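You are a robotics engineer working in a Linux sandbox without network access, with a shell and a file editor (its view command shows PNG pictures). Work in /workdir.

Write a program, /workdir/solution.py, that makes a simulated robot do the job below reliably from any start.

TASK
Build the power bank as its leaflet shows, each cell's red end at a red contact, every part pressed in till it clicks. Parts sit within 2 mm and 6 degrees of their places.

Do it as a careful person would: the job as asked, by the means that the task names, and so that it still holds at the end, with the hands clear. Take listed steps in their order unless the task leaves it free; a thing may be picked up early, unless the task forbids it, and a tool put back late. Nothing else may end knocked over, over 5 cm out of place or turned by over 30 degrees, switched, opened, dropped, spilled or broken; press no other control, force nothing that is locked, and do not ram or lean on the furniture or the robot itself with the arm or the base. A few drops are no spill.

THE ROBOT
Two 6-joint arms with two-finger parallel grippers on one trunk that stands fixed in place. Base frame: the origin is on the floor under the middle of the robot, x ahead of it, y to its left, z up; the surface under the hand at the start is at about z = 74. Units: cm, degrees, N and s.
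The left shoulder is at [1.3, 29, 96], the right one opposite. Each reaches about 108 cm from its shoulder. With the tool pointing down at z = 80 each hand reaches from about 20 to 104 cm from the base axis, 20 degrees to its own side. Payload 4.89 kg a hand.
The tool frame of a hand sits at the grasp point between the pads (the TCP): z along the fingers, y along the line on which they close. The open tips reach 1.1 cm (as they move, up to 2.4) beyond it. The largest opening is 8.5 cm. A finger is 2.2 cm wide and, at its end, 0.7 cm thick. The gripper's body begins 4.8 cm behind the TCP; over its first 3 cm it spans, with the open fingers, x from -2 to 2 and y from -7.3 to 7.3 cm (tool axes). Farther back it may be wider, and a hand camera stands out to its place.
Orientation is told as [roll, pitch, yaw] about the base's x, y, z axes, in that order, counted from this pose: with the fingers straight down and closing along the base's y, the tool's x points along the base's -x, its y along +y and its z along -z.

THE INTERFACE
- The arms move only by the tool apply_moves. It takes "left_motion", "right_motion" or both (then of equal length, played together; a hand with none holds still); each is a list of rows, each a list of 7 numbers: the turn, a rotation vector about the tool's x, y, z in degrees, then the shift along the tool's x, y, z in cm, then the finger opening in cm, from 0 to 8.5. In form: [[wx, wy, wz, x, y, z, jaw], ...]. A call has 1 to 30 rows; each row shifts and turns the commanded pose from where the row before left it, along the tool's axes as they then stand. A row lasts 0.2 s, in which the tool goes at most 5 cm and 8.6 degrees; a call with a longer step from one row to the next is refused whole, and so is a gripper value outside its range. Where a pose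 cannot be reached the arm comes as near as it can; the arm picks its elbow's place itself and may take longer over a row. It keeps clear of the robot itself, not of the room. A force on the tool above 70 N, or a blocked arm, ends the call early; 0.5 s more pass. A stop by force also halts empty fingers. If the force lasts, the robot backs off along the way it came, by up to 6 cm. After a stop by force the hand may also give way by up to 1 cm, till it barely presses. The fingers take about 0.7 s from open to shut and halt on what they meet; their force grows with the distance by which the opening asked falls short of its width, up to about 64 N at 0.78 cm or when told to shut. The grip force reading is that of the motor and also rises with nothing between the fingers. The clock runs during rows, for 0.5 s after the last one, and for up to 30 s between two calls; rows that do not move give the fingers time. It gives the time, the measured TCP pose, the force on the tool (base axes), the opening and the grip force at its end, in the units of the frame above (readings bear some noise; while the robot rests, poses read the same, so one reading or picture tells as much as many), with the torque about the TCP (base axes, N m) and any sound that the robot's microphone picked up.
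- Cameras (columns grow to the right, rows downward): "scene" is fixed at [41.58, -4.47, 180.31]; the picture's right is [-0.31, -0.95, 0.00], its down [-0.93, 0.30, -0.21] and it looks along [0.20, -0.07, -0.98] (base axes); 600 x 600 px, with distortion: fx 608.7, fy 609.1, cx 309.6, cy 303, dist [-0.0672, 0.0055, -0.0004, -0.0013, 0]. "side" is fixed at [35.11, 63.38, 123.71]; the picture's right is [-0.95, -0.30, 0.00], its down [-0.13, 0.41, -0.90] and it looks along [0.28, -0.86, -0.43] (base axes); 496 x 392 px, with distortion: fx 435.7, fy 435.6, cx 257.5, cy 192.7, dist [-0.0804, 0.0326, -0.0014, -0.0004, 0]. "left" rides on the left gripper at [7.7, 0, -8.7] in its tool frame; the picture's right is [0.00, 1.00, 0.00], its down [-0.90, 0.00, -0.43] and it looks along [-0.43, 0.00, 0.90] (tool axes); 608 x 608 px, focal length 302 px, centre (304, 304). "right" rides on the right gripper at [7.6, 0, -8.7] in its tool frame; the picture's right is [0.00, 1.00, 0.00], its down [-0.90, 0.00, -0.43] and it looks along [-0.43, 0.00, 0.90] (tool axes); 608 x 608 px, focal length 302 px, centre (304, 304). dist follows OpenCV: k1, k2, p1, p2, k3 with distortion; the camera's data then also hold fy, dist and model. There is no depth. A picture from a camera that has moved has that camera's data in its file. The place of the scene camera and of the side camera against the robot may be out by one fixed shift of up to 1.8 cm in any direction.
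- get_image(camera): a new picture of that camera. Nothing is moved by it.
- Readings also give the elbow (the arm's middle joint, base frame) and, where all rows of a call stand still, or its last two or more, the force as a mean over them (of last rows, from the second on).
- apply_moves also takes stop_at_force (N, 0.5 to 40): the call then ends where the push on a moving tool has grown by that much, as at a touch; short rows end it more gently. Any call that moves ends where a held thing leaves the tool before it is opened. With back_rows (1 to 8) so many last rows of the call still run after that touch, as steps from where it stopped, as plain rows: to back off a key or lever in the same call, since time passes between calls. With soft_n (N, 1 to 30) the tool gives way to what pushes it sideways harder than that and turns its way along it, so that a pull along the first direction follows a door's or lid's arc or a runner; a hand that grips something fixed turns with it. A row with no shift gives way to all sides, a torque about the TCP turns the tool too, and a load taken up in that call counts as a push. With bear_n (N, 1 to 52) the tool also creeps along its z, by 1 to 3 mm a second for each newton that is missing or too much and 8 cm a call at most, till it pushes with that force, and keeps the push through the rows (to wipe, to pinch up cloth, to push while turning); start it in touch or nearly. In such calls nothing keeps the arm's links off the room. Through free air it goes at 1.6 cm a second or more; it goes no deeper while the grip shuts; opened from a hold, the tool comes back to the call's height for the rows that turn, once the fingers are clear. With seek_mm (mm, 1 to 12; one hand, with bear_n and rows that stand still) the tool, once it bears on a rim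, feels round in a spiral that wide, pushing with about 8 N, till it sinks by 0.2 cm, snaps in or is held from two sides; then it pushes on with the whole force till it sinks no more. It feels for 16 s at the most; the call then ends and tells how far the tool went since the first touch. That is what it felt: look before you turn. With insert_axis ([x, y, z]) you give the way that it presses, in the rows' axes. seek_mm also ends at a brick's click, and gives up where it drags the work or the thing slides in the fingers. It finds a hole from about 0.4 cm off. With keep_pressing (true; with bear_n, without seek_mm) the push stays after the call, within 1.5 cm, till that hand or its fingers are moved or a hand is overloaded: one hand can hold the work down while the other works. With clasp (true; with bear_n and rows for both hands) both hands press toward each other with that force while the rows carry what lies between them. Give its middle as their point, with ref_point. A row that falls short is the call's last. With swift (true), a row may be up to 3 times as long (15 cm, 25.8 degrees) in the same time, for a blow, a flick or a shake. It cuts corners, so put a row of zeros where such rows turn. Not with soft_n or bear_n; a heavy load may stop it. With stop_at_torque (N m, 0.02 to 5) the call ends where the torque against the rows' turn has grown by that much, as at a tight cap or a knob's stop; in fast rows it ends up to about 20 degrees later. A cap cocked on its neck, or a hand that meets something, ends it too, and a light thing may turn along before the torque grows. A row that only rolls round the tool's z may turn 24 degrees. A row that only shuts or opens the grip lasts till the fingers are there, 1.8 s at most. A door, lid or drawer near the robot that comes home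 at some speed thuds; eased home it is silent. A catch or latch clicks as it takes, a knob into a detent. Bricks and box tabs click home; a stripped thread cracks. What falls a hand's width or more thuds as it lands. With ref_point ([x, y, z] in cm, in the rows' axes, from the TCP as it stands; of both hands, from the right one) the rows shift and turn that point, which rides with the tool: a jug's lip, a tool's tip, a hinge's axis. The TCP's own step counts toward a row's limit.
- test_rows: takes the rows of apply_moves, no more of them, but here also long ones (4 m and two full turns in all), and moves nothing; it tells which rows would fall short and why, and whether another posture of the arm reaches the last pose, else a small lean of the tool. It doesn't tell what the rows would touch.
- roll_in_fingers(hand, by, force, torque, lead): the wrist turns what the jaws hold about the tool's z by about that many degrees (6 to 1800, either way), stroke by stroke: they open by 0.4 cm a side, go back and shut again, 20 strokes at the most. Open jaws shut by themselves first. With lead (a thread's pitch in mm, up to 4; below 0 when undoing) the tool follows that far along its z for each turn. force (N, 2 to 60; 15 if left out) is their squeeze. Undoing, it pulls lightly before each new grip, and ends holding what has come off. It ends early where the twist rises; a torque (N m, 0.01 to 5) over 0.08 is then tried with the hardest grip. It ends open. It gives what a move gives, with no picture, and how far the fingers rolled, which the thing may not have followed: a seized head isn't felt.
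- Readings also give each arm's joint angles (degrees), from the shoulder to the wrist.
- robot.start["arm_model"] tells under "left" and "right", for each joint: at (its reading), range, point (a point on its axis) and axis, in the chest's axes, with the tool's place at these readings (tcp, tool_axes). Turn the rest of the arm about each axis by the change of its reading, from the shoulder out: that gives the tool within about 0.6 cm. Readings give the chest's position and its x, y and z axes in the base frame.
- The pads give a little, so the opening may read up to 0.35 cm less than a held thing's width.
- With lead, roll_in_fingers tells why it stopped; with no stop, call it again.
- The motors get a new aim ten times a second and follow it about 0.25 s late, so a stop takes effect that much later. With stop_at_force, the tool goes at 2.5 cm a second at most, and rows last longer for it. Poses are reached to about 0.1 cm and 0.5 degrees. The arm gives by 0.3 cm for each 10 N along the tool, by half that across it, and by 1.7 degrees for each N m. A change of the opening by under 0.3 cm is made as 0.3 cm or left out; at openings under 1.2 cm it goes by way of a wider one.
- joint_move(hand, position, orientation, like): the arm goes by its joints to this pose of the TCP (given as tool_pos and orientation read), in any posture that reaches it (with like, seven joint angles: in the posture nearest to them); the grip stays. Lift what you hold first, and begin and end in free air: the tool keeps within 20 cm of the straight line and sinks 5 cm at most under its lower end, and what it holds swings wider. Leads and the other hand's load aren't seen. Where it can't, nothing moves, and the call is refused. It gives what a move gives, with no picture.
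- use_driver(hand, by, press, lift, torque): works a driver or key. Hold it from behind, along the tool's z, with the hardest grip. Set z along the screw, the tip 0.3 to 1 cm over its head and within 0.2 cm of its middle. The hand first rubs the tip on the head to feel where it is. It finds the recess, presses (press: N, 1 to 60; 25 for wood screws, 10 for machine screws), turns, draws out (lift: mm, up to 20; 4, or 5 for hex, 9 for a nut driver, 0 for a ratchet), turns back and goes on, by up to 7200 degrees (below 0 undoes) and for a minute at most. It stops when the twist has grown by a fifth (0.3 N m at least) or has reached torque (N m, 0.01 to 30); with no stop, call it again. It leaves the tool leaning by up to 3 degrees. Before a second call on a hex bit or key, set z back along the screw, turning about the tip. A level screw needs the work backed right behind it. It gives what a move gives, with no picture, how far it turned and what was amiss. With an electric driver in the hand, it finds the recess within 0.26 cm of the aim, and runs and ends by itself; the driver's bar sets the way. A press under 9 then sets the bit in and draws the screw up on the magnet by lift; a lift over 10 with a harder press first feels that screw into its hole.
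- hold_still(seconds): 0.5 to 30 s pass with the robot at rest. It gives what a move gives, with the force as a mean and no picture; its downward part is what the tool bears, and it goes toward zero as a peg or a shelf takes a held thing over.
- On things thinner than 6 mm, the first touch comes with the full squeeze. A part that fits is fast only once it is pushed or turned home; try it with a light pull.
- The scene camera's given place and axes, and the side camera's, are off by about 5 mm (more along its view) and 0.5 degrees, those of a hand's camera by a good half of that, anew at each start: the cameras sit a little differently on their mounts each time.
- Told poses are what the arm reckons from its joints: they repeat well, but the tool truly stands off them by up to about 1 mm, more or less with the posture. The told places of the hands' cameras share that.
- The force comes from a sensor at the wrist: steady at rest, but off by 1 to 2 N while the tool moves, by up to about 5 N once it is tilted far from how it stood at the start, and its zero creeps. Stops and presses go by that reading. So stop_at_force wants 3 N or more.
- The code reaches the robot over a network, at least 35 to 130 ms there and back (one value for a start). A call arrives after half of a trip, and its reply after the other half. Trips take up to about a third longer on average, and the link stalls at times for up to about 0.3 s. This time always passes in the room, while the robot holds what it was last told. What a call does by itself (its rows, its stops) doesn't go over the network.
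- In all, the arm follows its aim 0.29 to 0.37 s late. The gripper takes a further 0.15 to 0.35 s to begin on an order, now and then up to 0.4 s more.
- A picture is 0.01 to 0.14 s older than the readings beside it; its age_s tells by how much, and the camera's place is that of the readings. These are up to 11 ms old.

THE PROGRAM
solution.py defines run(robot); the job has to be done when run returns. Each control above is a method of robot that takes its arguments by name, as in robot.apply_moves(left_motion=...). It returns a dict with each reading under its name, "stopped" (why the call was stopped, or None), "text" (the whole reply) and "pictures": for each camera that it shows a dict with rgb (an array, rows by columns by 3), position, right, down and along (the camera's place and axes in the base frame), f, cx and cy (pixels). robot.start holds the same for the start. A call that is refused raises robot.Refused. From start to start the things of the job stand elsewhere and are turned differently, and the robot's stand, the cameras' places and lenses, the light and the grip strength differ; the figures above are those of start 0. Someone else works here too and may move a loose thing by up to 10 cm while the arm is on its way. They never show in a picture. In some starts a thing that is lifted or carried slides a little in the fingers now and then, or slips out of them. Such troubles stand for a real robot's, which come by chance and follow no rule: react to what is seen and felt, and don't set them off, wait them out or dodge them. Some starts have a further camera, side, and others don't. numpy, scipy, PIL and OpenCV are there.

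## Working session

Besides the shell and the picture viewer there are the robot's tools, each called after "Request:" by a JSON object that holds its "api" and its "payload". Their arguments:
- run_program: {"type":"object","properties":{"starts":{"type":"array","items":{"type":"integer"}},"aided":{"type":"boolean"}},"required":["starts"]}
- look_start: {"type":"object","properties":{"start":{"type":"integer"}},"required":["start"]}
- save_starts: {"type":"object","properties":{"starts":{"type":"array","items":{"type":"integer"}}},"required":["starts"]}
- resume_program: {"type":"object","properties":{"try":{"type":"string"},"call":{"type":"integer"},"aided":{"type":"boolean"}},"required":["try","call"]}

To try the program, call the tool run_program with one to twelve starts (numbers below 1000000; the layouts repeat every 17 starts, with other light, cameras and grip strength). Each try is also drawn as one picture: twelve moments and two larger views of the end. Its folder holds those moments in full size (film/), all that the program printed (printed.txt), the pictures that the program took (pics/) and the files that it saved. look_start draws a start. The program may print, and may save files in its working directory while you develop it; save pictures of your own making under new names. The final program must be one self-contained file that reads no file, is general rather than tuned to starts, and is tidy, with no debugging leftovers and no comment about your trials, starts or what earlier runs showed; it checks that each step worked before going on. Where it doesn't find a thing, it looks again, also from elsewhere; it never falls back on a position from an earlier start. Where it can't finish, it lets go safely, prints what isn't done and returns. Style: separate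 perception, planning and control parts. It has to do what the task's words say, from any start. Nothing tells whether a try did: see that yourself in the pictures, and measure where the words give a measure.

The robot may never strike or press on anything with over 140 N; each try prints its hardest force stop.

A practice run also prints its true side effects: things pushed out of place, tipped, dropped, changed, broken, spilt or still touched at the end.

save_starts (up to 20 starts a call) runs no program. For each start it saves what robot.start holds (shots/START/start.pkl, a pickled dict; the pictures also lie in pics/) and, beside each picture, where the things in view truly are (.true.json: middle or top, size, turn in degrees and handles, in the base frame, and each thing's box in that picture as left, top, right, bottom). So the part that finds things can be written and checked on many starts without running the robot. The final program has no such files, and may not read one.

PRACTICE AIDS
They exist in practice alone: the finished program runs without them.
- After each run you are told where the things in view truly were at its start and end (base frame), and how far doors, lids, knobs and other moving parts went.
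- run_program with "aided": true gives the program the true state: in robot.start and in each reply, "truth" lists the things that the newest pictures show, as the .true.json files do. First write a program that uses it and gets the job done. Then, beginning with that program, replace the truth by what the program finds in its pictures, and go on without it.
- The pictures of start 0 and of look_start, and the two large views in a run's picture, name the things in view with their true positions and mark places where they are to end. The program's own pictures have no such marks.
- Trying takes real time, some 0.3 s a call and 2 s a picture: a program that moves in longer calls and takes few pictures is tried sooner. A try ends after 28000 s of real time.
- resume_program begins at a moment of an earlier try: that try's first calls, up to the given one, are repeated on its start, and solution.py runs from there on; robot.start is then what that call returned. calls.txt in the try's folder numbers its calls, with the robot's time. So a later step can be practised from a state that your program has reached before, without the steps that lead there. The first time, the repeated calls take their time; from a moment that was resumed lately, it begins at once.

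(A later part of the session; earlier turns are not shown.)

View /workdir/tmp/a.png

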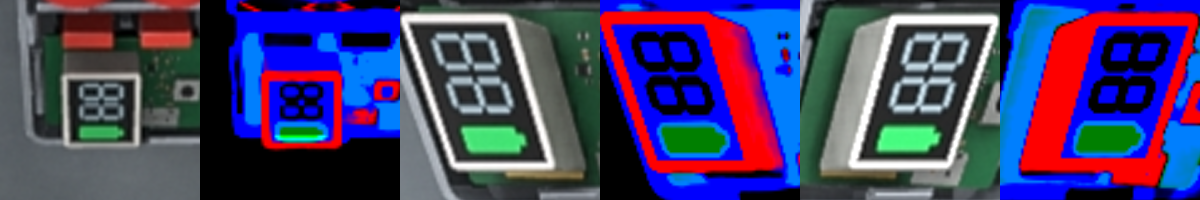

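```bash
cd /workdir && wc -l dev/p*.py && cat dev/p1_model.py
```

```text
   402 dev/p1_model.py
   551 dev/p2_perception.py
   458 dev/p3_planning.py
   720 dev/p4_control.py
  2131 total
"""Builds the power bank in the order of its leaflet.

Model       the parts' shapes, colours and seats, and the shape of the hand
Perception  finds parts by their colours and measures them by their edges
Planning    chooses the building site, viewpoints, grasps and the arm
Control     moves the arms, sets and presses each part and checks it

Lengths are in cm, angles in degrees, forces in N. A pose is a 4x4 matrix. A part's
x axis points to the bank's port end and its z axis up. A hand's pose has its
origin at the TCP, z from the fingertips to the wrist, y along the line on which
the fingers close and x away from the camera.
"""
from collections import Counter
from dataclasses import dataclass, field, replace
from functools import lru_cache
from itertools import product

import cv2
import numpy as np
from scipy.ndimage import map_coordinates, maximum_filter1d, minimum_filter1d
from scipy.spatial.transform import Rotation


# ======================================================================== Model

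def frame(x=0.0, y=0.0, z=0.0, yaw=0.0, pitch=0.0, roll=0.0):
    pose = np.eye(4)
    pose[:3, :3] = Rotation.from_euler("xyz", [roll, pitch, yaw], degrees=True).as_matrix()
    pose[:3, 3] = x, y, z
    return pose


def twist(motion):
    """The pose of a shift followed by a rotation vector."""
    pose = np.eye(4)
    pose[:3, :3] = Rotation.from_rotvec(motion[3:6], degrees=True).as_matrix()
    pose[:3, 3] = motion[:3]
    return pose


def untwist(pose):
    return np.r_[pose[:3, 3], Rotation.from_matrix(pose[:3, :3]).as_rotvec(degrees=True)]


def inverse(pose):
    return np.linalg.inv(pose)


def carry(pose, points):
    return np.asarray(points, float) @ pose[:3, :3].T + pose[:3, 3]


def yaw_of(pose):
    return np.degrees(np.arctan2(pose[1, 0], pose[0, 0]))


def pitch_of(pose):
    return -np.degrees(np.arcsin(np.clip(pose[2, 0], -1, 1)))


def roll_of(pose):
    return np.degrees(np.arctan2(pose[2, 1], pose[2, 2]))


def tilt_of(pose):
    return np.degrees(np.arccos(np.clip(pose[2, 2], -1, 1)))


def levelled(pose):
    return frame(*pose[:3, 3], yaw_of(pose))


def raised(pose, height):
    return frame(z=height) @ pose


def apart(a, b):
    """The horizontal distance between two poses."""
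    return np.linalg.norm(a[:2, 3] - b[:2, 3])


def wrapped(angle):
    return (angle + 180) % 360 - 180


def lattice(xs, ys, zs):
    return np.stack(np.meshgrid(xs, ys, zs, indexing="ij"), -1).reshape(-1, 3).astype(float)


def oblong(x, y, half_x, half_y, z):
    return lattice((x - half_x, x + half_x), (y - half_y, y + half_y), z)


def rounded(half_x, half_y, radius, zs):
    """The corners of a box with round upright edges."""
    turn = np.radians(np.arange(0, 91, 22.5))
    arc = np.c_[half_x + radius * (np.cos(turn) - 1), half_y + radius * (np.sin(turn) - 1)]
    return np.array([[*(point * sign), z] for point in arc for sign in product((-1, 1), repeat=2)
                     for z in np.atleast_1d(zs)])


def ring(radius, heights):
    turn = np.radians(np.arange(0, 360, 11.25))
    return np.array([[radius * np.cos(a), radius * np.sin(a), z] for a in turn for z in heights])


def barrel(radius, ends):
    return ring(radius, ends)[:, [2, 0, 1]]


def block(xs, ys, zs):
    """A box as its lowest and highest corner."""
    return np.sort(np.array([xs, ys, zs], float), axis=1).T


TABLE = 74.0

# Mixes of red, green and blue that are higher inside a patch than around it.
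LIGHT, DARK = (1 / 3, 1 / 3, 1 / 3), (-1 / 3, -1 / 3, -1 / 3)
RED, GREEN, TEAL = (1, -1, 0), (-1, 1, 0), (-1, 0.5, 0.5)
YELLOW, ORANGE, NOT_TEAL = (0.5, 0.5, -1), (1, 0, -1), (1, -0.5, -0.5)


@dataclass(eq=False)
class Patch:
    """A convex body or mark whose outline can be seen; `along` keeps the edges of one axis only."""
    points: np.ndarray
    tint: tuple
    along: int = None
    weight: float = 1.0


@dataclass(eq=False)
class Skin:
    """Points on a part's surface, each with its colour and a normal as long as its share of the area."""
    points: np.ndarray
    normals: np.ndarray
    colours: np.ndarray

    def __add__(self, other):
        return Skin(*(np.concatenate(pair) for pair in zip(vars(self).values(), vars(other).values())))

    @property
    def core(self):
        """The middle of what has the main colour."""
        return np.average(self.points, 0, np.linalg.norm(self.normals, axis=1) * (self.colours == self.colours[0]))

    @property
    def radius(self):
        return np.linalg.norm(self.points - self.core, axis=1).mean()

    def marked(self, colour, xs, ys, zs):
        low, high = block(xs, ys, zs)
        return replace(self, colours=np.where(np.all((low <= self.points) & (self.points <= high), 1), colour, self.colours))


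def cuboid(colour, xs, ys, zs, pitch):
    box = block(xs, ys, zs)
    size = box[1] - box[0]
    ticks = [np.linspace(*ends, 2 * int(np.ceil(np.ptp(ends) / pitch)) + 1)[1::2] for ends in box.T]
    points, normals = [], []
    for axis, side in product(range(3), range(2)):
        face = lattice(*(box[side, k] if k == axis else ticks[k] for k in range(3)))
        points += [*face]
        normals += [np.eye(3)[axis] * (2 * side - 1) * size.prod() / size[axis] / len(face)] * len(face)
    return Skin(np.array(points), np.array(normals), np.full(len(points), colour))


def drum(colour, radius, ends, pitch, axes=(0, 1, 2)):
    """A cylinder along the last of the axes."""
    levels = np.linspace(*ends, 2 * int(np.ceil(np.ptp(ends) / pitch)) + 1)[1::2]
    wall = ring(radius, levels).reshape(32, -1, 3)[::2].reshape(-1, 3)
    lids = np.concatenate([ring(share * radius, ends).reshape(32, 2, 3)[::4].reshape(-1, 3) for share in (0.5, 0.87)])
    normals = np.r_[wall * [1, 1, 0] * 2 * np.pi * np.ptp(ends) / len(wall),
                    np.sign(lids - np.mean(ends)) * [0, 0, 2 * np.pi * radius ** 2 / len(lids)]]
    order = np.argsort(axes)
    return Skin(np.r_[wall, lids][:, order], normals[:, order], np.full(len(normals), colour))


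@dataclass(eq=False)
class Part:
    name: str
    half: tuple                 # half its length and width
    top: float                  # its highest level above its origin
    rests: tuple                # heights above the table at which its origin is looked for
    signature: list             # (colour, points that have it); the first point is the anchor
    patches: list
    walls: list = field(default_factory=list)       # boxes that hide its own marks
    body: list = field(default_factory=list)        # boxes that it fills, where its own box is too coarse
    skin: Skin = None           # for parts that can come to lie in any way; it begins with the main colour
    turns: tuple = (0,)         # yaws under which it is the same part
    tip_level: float = 0.3      # level of the fingertips on it in a grasp
    grip_shift: float = 0.0     # place of the fingers along it in a grasp
    squeeze: float = 0.35
    margin: float = 1.2         # how much wider than it the fingers open
    bottom: float = 0.0

    @property
    def width(self):
        return 2 * self.half[1]

    @property
    def is_shell(self):
        return self.half[0] > 5

    @property
    def surface(self):
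        return (self.skin or cuboid("any", *self.box().T, 0.4)).points

    def middle(self, pose):
        return carry(pose, self.box().mean(0))

    def box(self, grow=0.0):
        x, y = self.half[0] + grow, self.half[1] + grow
        return block((-x, x), (-y, y), (self.bottom - grow, self.top + grow))


BAY_Y, BAY_X = 1.11, (-5.76, 1.35)
CELL_SLANT = 5.8        # a cell that slants more than this has an end on a wall of its bay


def shell(name, floor, rim, tone, extra, **grasp):
    """A shell with four bays, their marks at the level `floor`, and its rim at the level `rim`."""
    plus, minus, dividers = (-3.32, 3.79), (-8.12, -1.015), ((-2.29, -2.03), (4.81, 5.01))
    patches = [Patch(lattice((9.11, 9.3), (-2, 2), rim), LIGHT, 1),
               Patch(lattice((-9.3, -9.11), (-2, 2), rim), LIGHT, 1),
               Patch(lattice((-8.8, -2.5), (-0.1, 0.1), rim), LIGHT, 0),
               Patch(lattice((-1.8, 4.6), (-0.1, 0.1), rim), LIGHT, 0)]
    patches += [Patch(lattice(xs, (-2, 2), rim + 0.29), LIGHT, 1) for xs in dividers]
    walls = [block(xs, (-2.12, 2.12), (0, rim + 0.28)) for xs in dividers]
    walls += [block((-9.1, 4.8), (-0.1, 0.1), (0, rim - 0.01)), block((-9.3, 9.3), (-2.55, 2.55), (0, floor - 0.02))]
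    for side in (-1, 1):
        y = side * BAY_Y
        patches += [Patch(lattice((-7.5, 4.7), (side * 2.12, side * 2.55), rim), LIGHT, 0),
                    Patch(lattice((6.2, 8.8), (side * 2.36, side * 2.55), rim), LIGHT, 0)]
        patches += [Patch(oblong(x, y, 0.115, 0.44, floor), DARK, weight=2) for x in minus]
        for x in plus:
            patches += [Patch(oblong(x, y, 0.115, 0.44, floor), RED, weight=2),
                        Patch(oblong(x, y, 0.44, 0.115, floor), RED, weight=2)]
        walls += [block((-9.3, 9.3), (side * 2.12, side * 2.55), (0, rim - 0.01)),
                  block((side * 9.11, side * 9.3), (-2.55, 2.55), (0, rim - 0.01))]
    floors = lattice((-6.5, -4.6, 0.5, 2.5), (-BAY_Y, BAY_Y), floor)
    signature = [("reddish", lattice(plus[1], (BAY_Y, -BAY_Y), floor)),
                 ("reddish", lattice(plus[0], (BAY_Y, -BAY_Y), floor)),
                 ("plain", floors), (tone, floors)]
    return Part(name, (9.3, 2.55), rim + 0.3, (0.0,), signature, patches + extra, walls, margin=1.8, **grasp)


WHITE = shell("white bottom shell", 0.26, 1.2, "whitish", [], tip_level=0.45)

FUSE_X, FUSE_Y = 5.5, 0.9
GREY = shell("grey middle shell", 1.17, 2.08, "greyish",
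             [Patch(oblong(FUSE_X, y, 0.075, 0.57, 1.94), DARK, weight=3) for y in (-FUSE_Y, FUSE_Y)], tip_level=0.9)

CELL = Part(
    "cell", (3.25, 0.92), 0.92, (0.92, 1.4),
    [("red", lattice((2.7, 2.45, 2.95), (0, -0.4, 0.4), 0.75)),
     ("green", lattice((-2.8, -1.6, -0.4, 0.8, 1.7), (-0.45, 0, 0.45), 0.75)),
     ("green", lattice((-2.8, -2.2), (-0.45, 0, 0.45), 0.75)),
     ("green", lattice((1.0, 1.7), (-0.45, 0, 0.45), 0.75))],
    [Patch(np.r_[barrel(0.91, (-3.15, 2.27)), barrel(0.84, [-3.22])], GREEN),
     Patch(np.r_[barrel(0.91, (2.27, 3.13)), barrel(0.84, [3.2])], RED)],
    [block((-3.1, 3.1), (-y, y), (-z, z)) for y, z in ((0.8, 0.4), (0.4, 0.8), (0.63, 0.63))],
    skin=drum("green", 0.91, (-3.2, 2.27), 0.7, (1, 2, 0)) + drum("red", 0.91, (2.27, 3.2), 0.35, (1, 2, 0)),
    tip_level=-0.28, squeeze=0.4, margin=1.1, bottom=-0.92)

TORCH = Part(
    "torch module", (1.4, 1.1), 0.9, (1.3, 0.3),
    [("yellow", lattice(1.07, (0, -0.55, 0.55), 0.9)),
     ("light", lattice((-0.8, -0.4, 0.0), (-0.5, 0, 0.5), 0.9)),
     ("not yellow", lattice((-0.8, -0.2, 2.0), (-0.5, 0.5), 0.9)),
     ("not green", lattice((-0.8, 0.5), (-0.5, 0.5), 0.9))],
    [Patch(lattice((-1.12, 0.32), (-0.82, 0.82), 0.9), LIGHT),
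     Patch(lattice((0.75, 1.39), (-0.92, 0.92), 0.9), YELLOW)],
    skin=cuboid("black", (-1.4, 1.4), (-1.1, 1.1), (0, 0.9), 0.35).marked("white", (-1.12, 0.32), (-0.82, 0.82), (0.89, 1))
    .marked("yellow", (0.75, 1.39), (-0.92, 0.92), (0.89, 1)).marked("yellow", (1.39, 2), (-0.7, 0.7), (0.1, 0.8)),
    tip_level=0.45)

BOARD = Part(
    "control board", (1.35, 2.0), 1.1, (1.3, 0.3),
    [("green", np.r_[lattice(-1.05, (0, -1.6, -0.8), 0.78), lattice((-0.3, 0.5), (-1.6, 0.35), 0.78)]),
     ("not green", lattice((-0.35, 0.35), (-0.85, -0.35), 0.78)),
     ("not green", np.r_[lattice((-2.0, 2.0), (-1, 1), 0.78), lattice(0, (-2.6, 2.6), 0.78)]),
     ("dark", lattice((-0.35, 0.35), (-0.85, -0.35), 0.78)),
     ("yellowish", lattice(1.09, (-1.0, -0.6, -0.2), 0.78))],
    [Patch(rounded(1.35, 2.0, 0.1, (0.65, 0.78)), GREEN),
     Patch(lattice((-0.75, 0.75), (-1.2, 0.0), 0.78), RED),
     Patch(lattice((0.98, 1.2), (-1.32, 0.1), 0.78), ORANGE)],
    body=[block((-1.35, 1.35), (-2, 2), (0, 0.78)), block((-0.4, 1.35), (0.5, 1.9), (0, 1.1))],
    skin=(cuboid("green", (-1.35, 1.35), (-2, 2), (0.65, 0.78), 0.35).marked("dark", (-0.75, 0.75), (-1.2, 0), (0.77, 1))
          .marked("yellowish", (0.98, 1.3), (-1.32, 0.1), (0.77, 1)).marked("any", (-0.8, 1.3), (0.5, 1.9), (0.77, 1))
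          .marked("any", (-1.3, -0.6), (-1.9, 1.9), (0, 0.66)).marked("not green", (0.1, 1.3), (-1.7, -0.4), (0, 0.66))
          .marked("not green", (0.6, 1.3), (0.5, 1.4), (0, 0.66))
          + cuboid("any", (-1.3, 1.3), (-1.8, 1.8), (0, 0.65), 1.0)),
    tip_level=0.42)

FUSE = Part(
    "fuse", (0.2, 0.55), 1.6, (0.6,),
    [("red", lattice(0, (0, -0.3, 0.3), (1.4, 1.55))),
     ("not red", np.r_[lattice((-0.95, 0.95), (-0.4, 0.4), 1.3), lattice(0, (-1.2, 1.2), 1.3)]),
     ("not green", ring(1.5, [1.3])[::4])],
    [Patch(lattice((-0.2, 0.2), (-0.55, 0.55), (0.8, 1.6)), RED)],
    skin=(cuboid("red", (-0.2, 0.2), (-0.55, 0.55), (0.8, 1.6), 0.16)
          + cuboid("metal", (-0.03, 0.03), (-0.53, 0.53), (0, 0.8), 0.2).marked("any", (-1, 1), (-0.2, 0.2), (0, 1))),
    turns=(0, 180), tip_level=1.22, grip_shift=0.65, squeeze=1.1)

DISPLAY = Part(
    "display", (1.1, 0.9), 0.9, (1.3, 0.3),
    [("green", lattice(0.65, (-0.05, -0.3, 0.2), 0.9)),
     ("not green", np.r_[lattice((-0.5, 0.0, 1.3), (-0.4, 0.4), 0.9), lattice(0.65, (-1, 1), 0.9)]),
     ("not green", ring(1.7, [0.9])[::4]),
     ("dim", lattice((-0.75, -0.35, 0.05), (-0.55, 0, 0.55), 0.9))],
    [Patch(lattice((-0.99, 0.99), (-0.79, 0.79), 0.9), DARK),
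     Patch(lattice((0.47, 0.84), (-0.5, 0.4), 0.9), GREEN)],
    skin=cuboid("white", (-1.1, 1.1), (-0.9, 0.9), (0, 0.9), 0.28).marked("black", (-1, 1), (-0.8, 0.8), (0.89, 1))
    .marked("green", (0.47, 0.84), (-0.5, 0.4), (0.89, 1)).marked("any", (-0.8, 0.3), (-0.55, 0.55), (0.89, 1)),
    tip_level=0.5)

PORT_X, WINDOW_Y, BUTTON_Y = 7.52, -0.6, 1.5
COVER = Part(
    "top cover", (9.3, 2.55), 1.3, (0.0,),
    [("teal", np.r_[lattice(-8.4, (0, -1.8, 1.8), 1.3), lattice((-4, 0, 5.3), (-1.9, 1.9), 1.3)]),
     ("teal", lattice((6.6, 8.5), 1.9, 1.3)),
     ("not teal", lattice((7.0, 8.0), (-1.1, -0.1), 1.3)),
     ("not teal", np.r_[lattice(-10.5, (-1, 1), 1.3), lattice((-7, 7), (-3.8, 3.8), 0.6)])],
    [Patch(rounded(9.29, 2.54, 0.6, 1.28), TEAL),
     Patch(oblong(PORT_X, WINDOW_Y, 1.36, 1.16, 1.3), NOT_TEAL, weight=2),
     Patch(oblong(PORT_X, BUTTON_Y, 0.275, 0.275, 1.3), NOT_TEAL, weight=2)],
    tip_level=0.4, margin=1.8)

PANE = Part(
    "window pane", (1.35, 1.15), 0.3, (1.3, 0.3),
    [("smoked", lattice((0, -0.95, 0.95), (0, -0.75, 0.75), 0.3)),
     ("pale", np.r_[lattice((-2.4, 2.4), (-0.8, 0.8), 0.3), lattice((-1, 1), (-2.2, 2.2), 0.3)])],
    [Patch(lattice((-1.35, 1.35), (-1.15, 1.15), 0.3), DARK)],
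    skin=cuboid("shaded", (-1.35, 1.35), (-1.15, 1.15), (0, 0.3), 0.3), turns=(0, 180), tip_level=-0.06)

STEM = 0.6
BUTTON = Part(
    "power button", (0.6, 0.6), 1.2, (0.0, 0.5),
    [("orange", lattice((0, -0.25, 0.25), (0, -0.25, 0.25), 1.1)),
     ("not orange", ring(1.3, [0.9])[::4])],
    [Patch(np.r_[ring(0.59, (STEM, 1.1)), ring(0.52, [1.2])], ORANGE)],
    skin=drum("orange", 0.6, (STEM, 1.2), 0.15) + drum("orange", 0.25, (0, STEM - 0.01), 0.1),
    turns=tuple(range(0, 360, 30)), tip_level=0.75)


@dataclass(eq=False)
class Step:
    part: Part
    seat: np.ndarray            # the part's pose in the frame of the bottom shell
    release: float              # how far above its seat the fingers let go of it
    face: float                 # level of the face that is pressed, above its origin
    spots: tuple = (0.0,)       # places along it where it is pressed, in turn
    force: float = 45           # how hard it is pressed at first


def cell_steps(level):
    return [Step(CELL, frame(x, y, level), 1.1, 0.92, force=22) for x in BAY_X[::-1] for y in (-BAY_Y, BAY_Y)]


LEAFLET = [*cell_steps(1.18),
           Step(TORCH, frame(7.31, 0, 0.29), 0.2, 0.9),
           Step(GREY, frame(z=1.2), 0.3, 2.08, (1.0, 3.2, -5.5, 0.0)),
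           *cell_steps(3.28),
           Step(BOARD, frame(PORT_X, 0, 2.37), 0.55, 0.78),
           Step(FUSE, frame(FUSE_X, -FUSE_Y, 2.42), 0.0, 1.6, (0.65,)),
           Step(FUSE, frame(FUSE_X, FUSE_Y, 2.42), 0.0, 1.6, (0.65,)),
           Step(DISPLAY, frame(PORT_X, WINDOW_Y, 3.15), 0.15, 0.9),
           Step(COVER, frame(z=3.28), 0.35, 1.3, (0.0, 4.5, -6.0, 2.0)),
           Step(PANE, frame(PORT_X, WINDOW_Y, 4.28), 0.44, 0.3),
           Step(BUTTON, frame(PORT_X, BUTTON_Y, 4.03), 0.25, 1.2)]


def filled(host, places):
    """A shell as it looks with cells at these places."""
    if not len(places):
        return host
    caps, wraps = (np.concatenate([points + place for place in places]) for _, points in CELL.signature[:2])
    marks = np.concatenate([points for _, points in host.signature[:2]])
    bare = [mark for mark in marks if np.abs(places[:, :2] + [2.4, 0] - mark[:2]).sum(1).min() > 0.5]
    signature = [("red", caps), ("green", wraps)] + ([("reddish", np.array(bare))] if bare else [])
    patches = [replace(patch, points=patch.points + place, weight=0.3) for place in places for patch in CELL.patches]
    walls = [wall + place for place in places for wall in CELL.walls]
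    return replace(host, signature=signature, patches=host.patches + patches, walls=host.walls + walls,
                   top=places[0, 2] + CELL.top)


def fingertip(opening):
    """How far the fingertips reach beyond the TCP."""
    return float(np.interp(opening, [0, 2, 3.5, 5, 6.8, 8.5], [2.33, 2.35, 2.26, 2.05, 1.63, 1.02]))


def hand_blocks(opening):
    """Boxes around the fingers, their links and the gripper's body, in the hand's frame."""
    gap, tip = opening / 2, -fingertip(opening) - 0.05
    blocks = [block((-2.3, 2.3), (-7.9, 7.9), (4.1, 9))]
    for side in (-1, 1):
        blocks += [block((-1.1, 1.1), (side * gap, side * (gap + 0.7)), (tip, 5)),
                   block((-1.4, 1.4), (side * (gap + 0.1), side * (gap + 1.5)), (tip + 1.6, 5)),
                   block((-1.9, 1.9), (side * (gap + 0.1), side * (gap + 4.9)), (tip + 3.7, 5))]
    return blocks
```

```bash
cd /workdir && cat dev/p4_control.py | head -520
```

```text
# ====================================================================== Control

class Setback(Exception):
    """Something did not go as meant; the step may be tried again."""


class Arm:
    """One arm with its gripper and camera."""
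    TOOL_AXES = np.array([-1, 1, -1])

    def __init__(self, robot, side, room):
        self.robot, self.side, self.room = robot, side, room
        self.reach, self.eye = Reach(robot.start, side, room), Eye()
        self.load = self.grip = None        # the held part and its pose in the hand
        self.gap = 0.0                      # the opening as it read when the part was taken
        self.clicked = False
        self.note(robot.start)
        self.aim, self.jaw = self.pose, min(8.5, self.opening)

    def note(self, reply):
        roll, pitch, yaw = reply[f"{self.side}_orientation"]
        self.pose = frame(*reply[f"{self.side}_tool_pos"], yaw, pitch, roll)
        self.opening, self.squeeze = reply[f"{self.side}_gripper_width"], reply[f"{self.side}_grip_force"]
        self.force = np.array(reply[f"{self.side}_force"])
        self.listen(reply)

    def listen(self, reply):
        self.clicked |= "snap" in str(reply.get("heard"))

    @property
    def has_lost(self):
        return self.load and (self.squeeze < 3 or abs(self.opening - self.gap) > 0.35)

    def play(self, poses, **options):
        """Leads the hand through these poses, one row each."""
        for first in range(0, len(poses), 30):
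            chunk = [self.aim, *poses[first:first + 30]]
            motions = [untwist(inverse(before) @ after) for before, after in zip(chunk, chunk[1:])]
            rows = [np.r_[motion[3:] * self.TOOL_AXES, motion[:3] * self.TOOL_AXES, self.jaw].tolist()
                    for motion in motions]
            reply = self.robot.apply_moves(**{f"{self.side}_motion": rows}, **options)
            self.note(reply)
            self.aim = self.pose if reply["stopped"] else chunk[-1]
            if reply["stopped"]:
                raise Setback(f"the {self.side} arm stopped: {reply['stopped']}")

    def move(self, *corners, stride=4.5, **options):
        """Moves along straight lines through free air and comes to rest."""
        poses = [self.aim]
        for corner in corners:
            if np.abs(corner - poses[-1]).max() > 1e-3:
                poses += self.reach.between(poses[-1], corner, stride)
        self.play([*poses[1:], corners[-1]], **options)
        lag = untwist(inverse(self.aim) @ self.pose)
        miss = np.linalg.norm(lag[:3])
        self.aim = self.aim @ twist(lag * (1 if miss > 0.15 else 0.2))
        if miss > 1:
            raise Setback(f"the {self.side} arm fell short of its way")
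        if self.has_lost:
            raise Setback(f"the {self.load.name} has left the fingers")

    def travel(self, goal, level):
        """Goes to a pose with the fingers and the load above this level on the way."""
        points = hand_points(self.jaw)
        if self.load:
            points = np.r_[points, carry(self.grip, lattice(*self.load.box().T))]
        self.move(*self.reach.route(self.aim, goal, level, points), stride=3.0 if self.load else 4.5)

    def settle(self, goal, tolerance):
        """Moves to a pose; joints that stick short of it are freed by a small sway."""
        self.move(goal)
        for turn in range(8):
            if apart(self.pose, goal) < tolerance:
                return
            sway = frame(0.15 * np.cos(2.4 * turn), 0.15 * np.sin(2.4 * turn), 0.15) @ goal
            self.move(sway, goal)

    def bear_down(self, goal, limit, stride=0.3, up=np.array([0, 0, 1])):
        """Sinks toward a pose in short steps until it is there, something clicks or it pushes with this force.

        Returns how far above the pose it has stopped.
        """
        idle, clicked = self.force, self.clicked
        for _ in range(30):
            way = (goal - self.pose)[:3, 3]
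            height, force = -way @ up, (self.force - idle) @ up
            if height < 0.05 or force > limit or self.clicked != clicked:
                break
            drift = (way + height * up) * (0.7 if force > 4 else 0)
            self.play([frame(*drift - min(stride, height) * up) @ self.aim])
        return (self.pose - goal)[:3, 3] @ up

    def set_jaw(self, opening):
        self.jaw = float(np.clip(opening, 0, 8.5))
        self.play([self.aim] * 3)

    def seize(self, part, pose, hand, width, grazes, doubt=0.4):
        """Brings the open fingers to a pose at a part and shuts them on this width, which may be off by `doubt`."""
        self.move(hand @ frame(z=0.9), hand @ frame(z=0.45 * grazes), stop_at_force=8)
        if grazes and self.bear_down(hand @ frame(z=-0.15), 2.5, 0.15, hand[:3, 2]) > 0.5:
            raise Setback(f"something is in the way of the fingers at the {part.name}")
        self.set_jaw(width - part.squeeze)
        while self.squeeze < 8 and self.jaw > max(0, width - doubt - 0.1):
            self.set_jaw(self.jaw - 0.35)
        if self.squeeze < 4 or abs(self.opening - width + 0.1) > min(doubt, max(0.45, width - 0.3)):
            raise Setback(f"the fingers did not close on the {part.name}")
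        x, _, z = carry(inverse(self.pose), hand[:3, 3])
        self.load, self.grip, self.gap = part, frame(x, 0, z) @ inverse(hand) @ pose, self.opening

    def let_go(self, play=0.4):
        """Opens the fingers a little; returns where the part was."""
        pose, self.load, self.grip = self.pose @ self.grip, None, None
        self.set_jaw(self.gap + 0.003 * self.squeeze + play)
        return pose

    def look(self):
        reply = self.robot.get_image(camera=self.side)
        self.listen(reply)
        load = [(self.pose @ self.grip, self.load.box(0.15))] if self.load else []
        opening = self.gap + 0.25 if self.load else self.opening
        return View(reply["pictures"][self.side], self.eye, self.pose, opening, self.room.table, load)


class Builder:
    """Works through the leaflet."""
    ATTEMPTS = 12
    SITE, SIDING = (45, -10), (54, -10)     # about where the bank is built and where parts are laid aside

    def __init__(self, robot):
        self.scene = Scene()
        self.arms = [Arm(robot, side, self.scene.room) for side in ("right", "left")]
        self.surveys = 0
        self.begin(None)

    def begin(self, step):
        self.step = step
        self.tried = []                     # poses at which the hand failed to get the part
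        self.presses = 0                    # odd while the last thing tried with the part was to press it
        for arm in self.arms:
            arm.clicked = False

    def build(self):
        self.persist(self.lay_out_shell)
        for arm in self.arms:
            self.persist(self.calibrate, arm)
        while len(self.scene.done) < len(LEAFLET):
            self.begin(next(step for step in LEAFLET if step not in self.scene.done))
            self.persist(self.fit)

    def persist(self, action, *arguments):
        for _ in range(self.ATTEMPTS):
            try:
                return action(*arguments)
            except Setback as setback:
                print(f"Setback: {setback}")
                self.recover()
        raise Setback("too many setbacks")

    @property
    def headroom(self):
        """The level above which a hand and its load are clear of everything on the table."""
        scene = self.scene
        return scene.room.table + max(LOOSE_TOP, scene.height()) + (0.7 if scene.stray is None else 3.5)

    @property
    def clicked(self):
        return any(arm.clicked for arm in self.arms)

    @property
    def by_turn(self):
        """The arms, the working one first."""
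        return sorted(self.arms, key=lambda arm: arm is not self.arm)

    def use(self, arm):
        if arm is not self.arm:
            self.park(self.arm)
            self.arm = arm

    def park(self, arm):
        arm.travel(arm.reach.park, self.headroom + 5)

    # ------------------------------------------------------------ finding

    def survey(self):
        """Looks over the whole table with both hands and lists the loose parts."""
        scene, views = self.scene, []
        for arm in self.by_turn:
            for pose in survey_views(arm.side, scene.room.table, self.surveys):
                arm.travel(pose, self.headroom + 5)
                views.append(arm.look())
            self.park(arm)
        if not self.surveys:
            scene.room.chart(views)
        self.surveys += 1
        if scene.bank is not None:
            self.spot_bank(views)
        found = inventory(views, scene.wanted(), scene.room, scene.bank_solids(0.5))
        scene.loose = {part: [pose for _, pose in results] for part, results in found.items()}
        for part, pose in scene.loose_parts():
            if part.is_shell:
                scene.room.lay_bare(pose, part.box(1.5))

    def spot_bank(self, views):
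        host, place = self.scene.host()
        results = [result for view in views for result in sight(view, host, self.scene.room, view.load, 3)]
        quality, pose = max(results, key=lambda result: result[0], default=(0, None))
        if quality > 0.3:
            self.scene.bank = levelled(pose) @ inverse(place)
        return quality > 0.3

    def find_bank(self):
        """Looks for the bank around where it was; from higher up if the hand is empty."""
        arm, bank = self.arm, self.scene.bank
        for x, y in ((3, 0), (3, 8), (3, -8), (12, 6), (-6, -6)):
            if arm.load:
                pose = frame(*carry(bank, (x, y, 0))[:2] - arm.pose[:2, 3]) @ arm.pose
            else:
                pose = bank @ frame(x, y, 20)
            if arm.reach.allows(pose):
                arm.travel(pose, self.headroom)
                if self.spot_bank([arm.look()]):
                    return
        raise Setback("the bank is not to be seen")

    def measure_bank(self, views, solids=(), shifts=(0.3, 1.0), least=0.63):
        """Measures the bank in these views; tells whether they show it about where it was."""
        host, place = self.scene.host()
        fits = [follow(host, self.scene.bank @ place, views, STANDING, lambda view: [*view.load, *solids], shift, 4 * shift)
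                for shift in shifts]
        pose, support = max(fits, key=lambda fit: np.mean(fit[1]))
        if min(support) > least:
            self.scene.bank = levelled(pose) @ inverse(place)
        return min(support) > least

    def calibrate(self, arm):
        """Finds how a hand's camera is mounted, from views of the bottom shell."""
        self.use(arm)
        self.find_bank()
        poses, views = calibration_views(self.scene.bank), []
        for pose in filter(arm.reach.allows, poses):
            arm.travel(pose, self.headroom)
            views.append(arm.look())
        sightings = [(view, lock_on(view, WHITE, self.scene.bank, (), 1.0, 4), ()) for view in views]
        pose, support = measure(WHITE, sightings, self.scene.bank, STANDING, [0.3] * 3 + [0.4] * 3)
        if min(support) < 0.6:
            arm.eye.correction = np.eye(4)
            raise Setback("the views of the bottom shell disagree")
        self.scene.bank = levelled(pose)

    # ------------------------------------------------------------ taking

    def take(self, part, seat):
        """Gets a part of this kind into a hand, ready for this seat, unless it is found lying in a seat."""
        scene = self.scene
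        searches = [None, *search_places(scene.room.table, self.arm.pose), None]
        for _ in range(30):
            if scene.stray is not None:
                if self.retrieve(part, seat):
                    return
            elif self.arm.load:
                return
            elif scene.loose.get(part):
                self.pick(part, seat)
            elif not searches:
                break
            else:
                scene.stray = searches.pop(0)
                if scene.stray is None:
                    self.survey()
        raise Setback(f"no {part.name} is to be had")

    def pick(self, part, seat):
        """Goes for the loose part, with the arm and the grasp, that makes the least work."""
        scene, options = self.scene, []
        for rough in scene.loose[part][:scene.wanted()[part]]:
            relief = scene.relief(but=rough)
            grasps = [(arm, plan_grasp(arm.reach, arm.pose, part, rough, seat, relief)) for arm in self.arms]
            options += [(grasp.cost + (arm is not self.arm) + apart(rough, seat) / 8, arm, rough, grasp)
                        for arm, grasp in grasps if grasp]
        if options:
            _, arm, rough, grasp = min(options, key=lambda option: option[0])
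            self.use(arm)
            arm.jaw = grasp.opening
            sighting = self.inspect(part, rough, grasp.pose @ grasp.hand)
            if sighting:
                self.approach(part, *sighting, seat)
        elif scene.room.by_the_wall(scene.loose[part][0]):
            self.draw_from_wall(part)
        else:
            scene.stray = scene.loose[part].pop(0)

    def inspect(self, part, rough, hand):
        """Looks down on a loose part and notes where it is; returns the view and its pose, or None."""
        scene, arm = self.scene, self.arm
        level = max(rough[2, 3] + part.top, scene.room.table + LOOSE_TOP) + 1.5
        if scene.bank is not None and apart(rough, scene.bank) < 22:
            level = max(level, self.headroom + 0.5)
        pose = top_view(arm.reach, part, hand, level)
        for rise in (0, 10):
            arm.travel(raised(pose, rise), self.headroom + 1)
            view = arm.look()
            results = [(quality - apart(found, rough) / 20, found)
                       for quality, found in sight(view, part, scene.room, scene.bank_solids(0.3)) if quality > 0.3]
            if results:
                found = max(results, key=lambda result: result[0])[1]
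                scene.revise(part, rough, found)
                turn = wrapped((yaw_of(found) - yaw_of(rough)) * len(part.turns)) / len(part.turns)
                return (view, found) if apart(found, rough) < 2 and abs(turn) < 25 else None
        scene.revise(part, rough)
        return None

    def approach(self, part, first_view, rough, seat):
        """Measures a loose part from just above it and takes it if it is still there."""
        scene, arm = self.scene, self.arm
        grasp = plan_grasp(arm.reach, arm.pose, part, rough, seat, scene.relief(but=rough))
        if not grasp:
            return
        arm.jaw = grasp.opening
        arm.travel(raised(grasp.pose @ grasp.hand, part.top - part.tip_level + 1.6), arm.pose[2, 3] - 3)
        pose, support = follow(part, grasp.pose, [first_view, arm.look()], LYING, turn=3)
        pose = scene.stray = at_rest(part, pose, scene.room.table)
        scene.revise(part, rough)
        if min(support) > 0.4 and tilt_of(pose) < 8:
            self.lift(part, pose, pose @ grasp.hand, part.width, grasp.grazes or part is PANE and pose[2, 3] < scene.room.table + 0.8)
            scene.stray = None

    def lift(self, part, pose, hand, width, grazes, doubt=0.4):
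        arm = self.arm
        self.tried.append(hand)
        arm.seize(part, pose, hand, width, grazes, doubt)
        arm.move(raised(hand, 1.5), stride=0.8)
        in_bank = not part.is_shell and distance_to(self.scene.bank_solids(), [part.middle(pose)]) < 0.3
        if in_bank and not self.measure_bank([arm.look()], least=0.45):
            arm.move(hand, stride=0.5)
            arm.let_go(1.0)
            raise Setback(f"the bank comes up with the {part.name}")
        self.tried.pop()

    def draw_from_wall(self, part):
        """Pulls a part that lies too near the wall for any grasp out into the open."""
        scene, arm = self.scene, self.arms[0]
        self.use(arm)
        rough = scene.loose[part][0]
        plan = plan_drag(arm.reach, part, rough)
        if not plan:
            scene.revise(part, rough)
            return
        arm.jaw = 8
        arm.travel(raised(plan[1], 12), self.headroom + 2)
        pose, (support,) = follow(part, rough, [arm.look()], FLAT, shift=1.5, turn=6)
        plan = plan_drag(arm.reach, part, pose)
        if support < 0.4 or not plan:
            scene.revise(part, rough)
            return
        arm.jaw, hook, drawn = plan
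        arm.move(raised(hook, 4))
        arm.move(hook, stop_at_force=10)
        arm.move(drawn, stride=0.7)
        arm.move(frame(y=-1, z=6) @ drawn)
        scene.revise(part, rough, frame(y=apart(hook, drawn) - 1) @ pose)

    def measure_load(self, view):
        """Measures where the held part sits between the fingers."""
        arm = self.arm
        if arm.load is not PANE:
            pose, (support,) = follow(arm.load, view.hand @ arm.grip, [view], HELD, shift=0.6, turn=0)
            if support < 0.4:
                self.scene.stray = pose
                raise Setback(f"the {arm.load.name} is not where it was in the fingers")
            arm.grip = inverse(view.hand) @ pose
            view.load = [(pose, arm.load.box(0.15))]

    # ------------------------------------------------------------ getting back a stray part

    def retrieve(self, part, seat):
        """Takes the stray part for its seat, or else lays it down more handily; tells whether it lies in a seat."""
        scene = self.scene
        if self.arm.load:
            self.lay_aside(0)
        pose, views = self.examine(part)
        scene.stray = pose
        if pose is None:
            return False
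        scene.bank_under(part, pose)
        step = scene.seat_under(part, pose)
        if step and self.presses % 2 == 0:
            self.step = step
            return True
        self.presses += self.presses % 2

        def doubt(hand, opening):
            tips = carry(hand, lattice(np.linspace(-1, 1, 5), np.outer((-1, 1), opening / 2 + np.array([0.1, 0.6])).ravel(),
                                       -fingertip(opening)))
            low = tips[:, 2].min() < scene.room.table + 1.5
            tips[:, 2] = scene.room.table + 0.3
            repeats = sum(apart(hand, old) < 0.6 and abs(hand[:3, 1] @ old[:3, 1]) > 0.95 for old in self.tried)
            return 4 * repeats + (10 * clutter(views, tips) if low else 0)

        relief = scene.relief()
        if not (len(self.tried) > 1 and self.draw_out(part, pose, relief)
                or self.take_as_it_lies(part, pose, seat, relief, doubt)
                or part is FUSE and (self.topple(pose, relief) or self.hand_over(pose, relief, doubt))
                or self.turn_over(part, pose, relief, doubt) or self.draw_out(part, pose, relief)):
            if scene.room.by_the_wall(pose):
                scene.stray = None
                scene.revise(part, None, pose)
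            self.tried.append(pose)
            raise Setback(f"the fingers can't get at the {part.name}")
        return False

    def examine(self, part):
        """Looks for the stray part, from high up and then from near; returns its pose and the views, or Nones."""
        scene = self.scene
        near = [*scene.stray[:2, 3], scene.room.table + 1]
        views = self.look_around(near, 16)
        if views and scene.bank is not None and apart(scene.stray, scene.bank) < 15:
            if not self.measure_bank(views, least=0.45) and self.spot_bank(views):
                self.measure_bank(views, least=0.45)
        found = [(quality * 0.7 ** sum(apart(old, rough) < 2 for old in self.tried), rough)
                 for quality, rough in (scene.find(part, views, near, 12) if views else [])]
        for _, rough in distinct(found, 1.5)[:4]:
            views = self.look_around(part.middle(rough), 11 if part.is_shell else 7)
            for quality, pose in scene.find(part, views, part.middle(rough), 2)[:1] if views else []:
                if quality > 0.25:
                    return pose, views
        return None, None

    def look_around(self, place, height):
        """Views of a place from several sides, or none if it is out of reach."""
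        height = max(height, self.headroom + 1.5 - place[2])
        arm, poses = max(((arm, views_around(arm.reach, arm.pose, place, height)) for arm in self.by_turn),
                         key=lambda option: len(option[1]))
        views = []
        for pose in poses if len(poses) > 1 else []:
            self.use(arm)
            arm.jaw = 8.5
            arm.travel(pose, self.headroom)
            views.append(arm.look())
        return views

    def come_over(self, arm, hand, opening):
        self.use(arm)
        arm.jaw = opening
        arm.travel(hand @ frame(z=3), self.headroom)

    def take_as_it_lies(self, part, pose, seat, relief, doubt):
        for arm in self.by_turn if tilt_of(pose) < (6 if part is FUSE else 28) else []:
            grasp = plan_grasp(arm.reach, arm.pose, part, pose, seat, relief, doubt)
            if grasp and grasp.cost < 4.5:
                self.come_over(arm, grasp.pose @ grasp.hand, grasp.opening)
                self.lift(part, grasp.pose, grasp.pose @ grasp.hand, part.width, grasp.grazes or part is PANE)
                self.scene.stray = None
                return True
        return False

    def turn_over(self, part, pose, relief, doubt):
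        """Pinches a part as it lies and lays it in the open, as nearly upright as the hand can lean."""
        for pinch, arm in product(pinches(part, pose, relief, doubt), self.by_turn):
            if all(arm.reach.allows(pinch.hand @ frame(z=back)) for back in (0, 6)):
                self.come_over(arm, pinch.hand, pinch.opening)
                self.lift(part, pose, pinch.hand, pinch.width, pinch.grazes, 1.2)
                self.lay_aside(pinch.lean)
                return True
        return False

    def slide(self, part, pose, relief, shifts):
        """Bears lightly on a part that lies low with the shut fingers and draws it by the best of these shifts."""
        scene = self.scene
        low = carry(pose, part.surface)[:, 2].min() < scene.room.table + 0.5
        for arm in self.by_turn if low else []:
            plan = plan_slide(arm.reach, arm.pose, part, pose, scene.ways_out(part, pose, shifts), relief)
            if plan:
                hand, shift = plan
                self.come_over(arm, hand, 0)
                arm.set_jaw(0)
                arm.move(raised(hand, 0.6), stop_at_force=8)
                arm.bear_down(raised(hand, -0.6), 3.5, 0.12)
                scene.stray, self.tried = frame(*shift) @ pose, []
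                arm.move(frame(*shift) @ arm.aim, stride=0.5, stop_at_force=20)
                arm.move(raised(arm.aim, 3))
                return True
        return False

    def draw_out(self, part, pose, relief):
        """Slides a part away from what keeps the fingers off it."""
        return self.slide(part, pose, relief, np.r_[ring(4.5, [0])[::2], ring(2.5, [0])[::2]])

    def topple(self, pose, relief):
        """Lays flat a fuse that stands on a narrow side."""
        return abs(pose[2, 0]) < 0.3 and self.slide(FUSE, pose, relief, np.outer((-1.5, 1.5), levelled(pose)[:3, 0]))

    def hand_over(self, pose, relief, doubt):
        """Takes a fuse that lies flat by its foot and gives it to the other hand, which takes its head."""
        flat, hand = fuse_by_its_foot(pose)
        giver = next((arm for arm in self.by_turn if arm.reach.allows(hand)), None)
        opening = FUSE.width + 1
        if abs(pose[2, 0]) < 0.97 or not giver or relief.leeway(hand, opening, FUSE.width) < -0.2 or doubt(hand, opening) > 1:
            return False
        self.come_over(giver, hand, opening)
        self.lift(FUSE, flat, hand, FUSE.width, True)
        taker, (_, hold) = self.by_turn[1], holds_on(FUSE)[0]
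        place = meeting(self.scene.room.table, *(hold if arm is taker else inverse(giver.grip) for arm in self.arms))
        giver.travel(place @ inverse(giver.grip), self.headroom)
        pose, views, taker.jaw = giver.pose @ giver.grip, [], opening
        for side in (-4, 4):
            taker.travel(pose @ hold @ frame(0, side, 4.5), self.headroom)
            views.append(taker.look())
        fingers = [(giver.pose, box) for box in hand_blocks(FUSE.width)]
        pose, support = follow(FUSE, pose, views, HANDED, lambda view: fingers, 0.5, 0)
        if min(support) < 0.4:
            raise Setback("the fuse is not where it should be in the other hand")
        taker.move(pose @ hold @ frame(z=2.5))
        taker.seize(FUSE, pose, pose @ hold @ frame(z=0.1), FUSE.width, True)
        self.arm, self.scene.stray = taker, None
        giver.let_go(1.0)
        giver.move(giver.aim @ frame(z=4), stride=1.0)
        self.park(giver)
```

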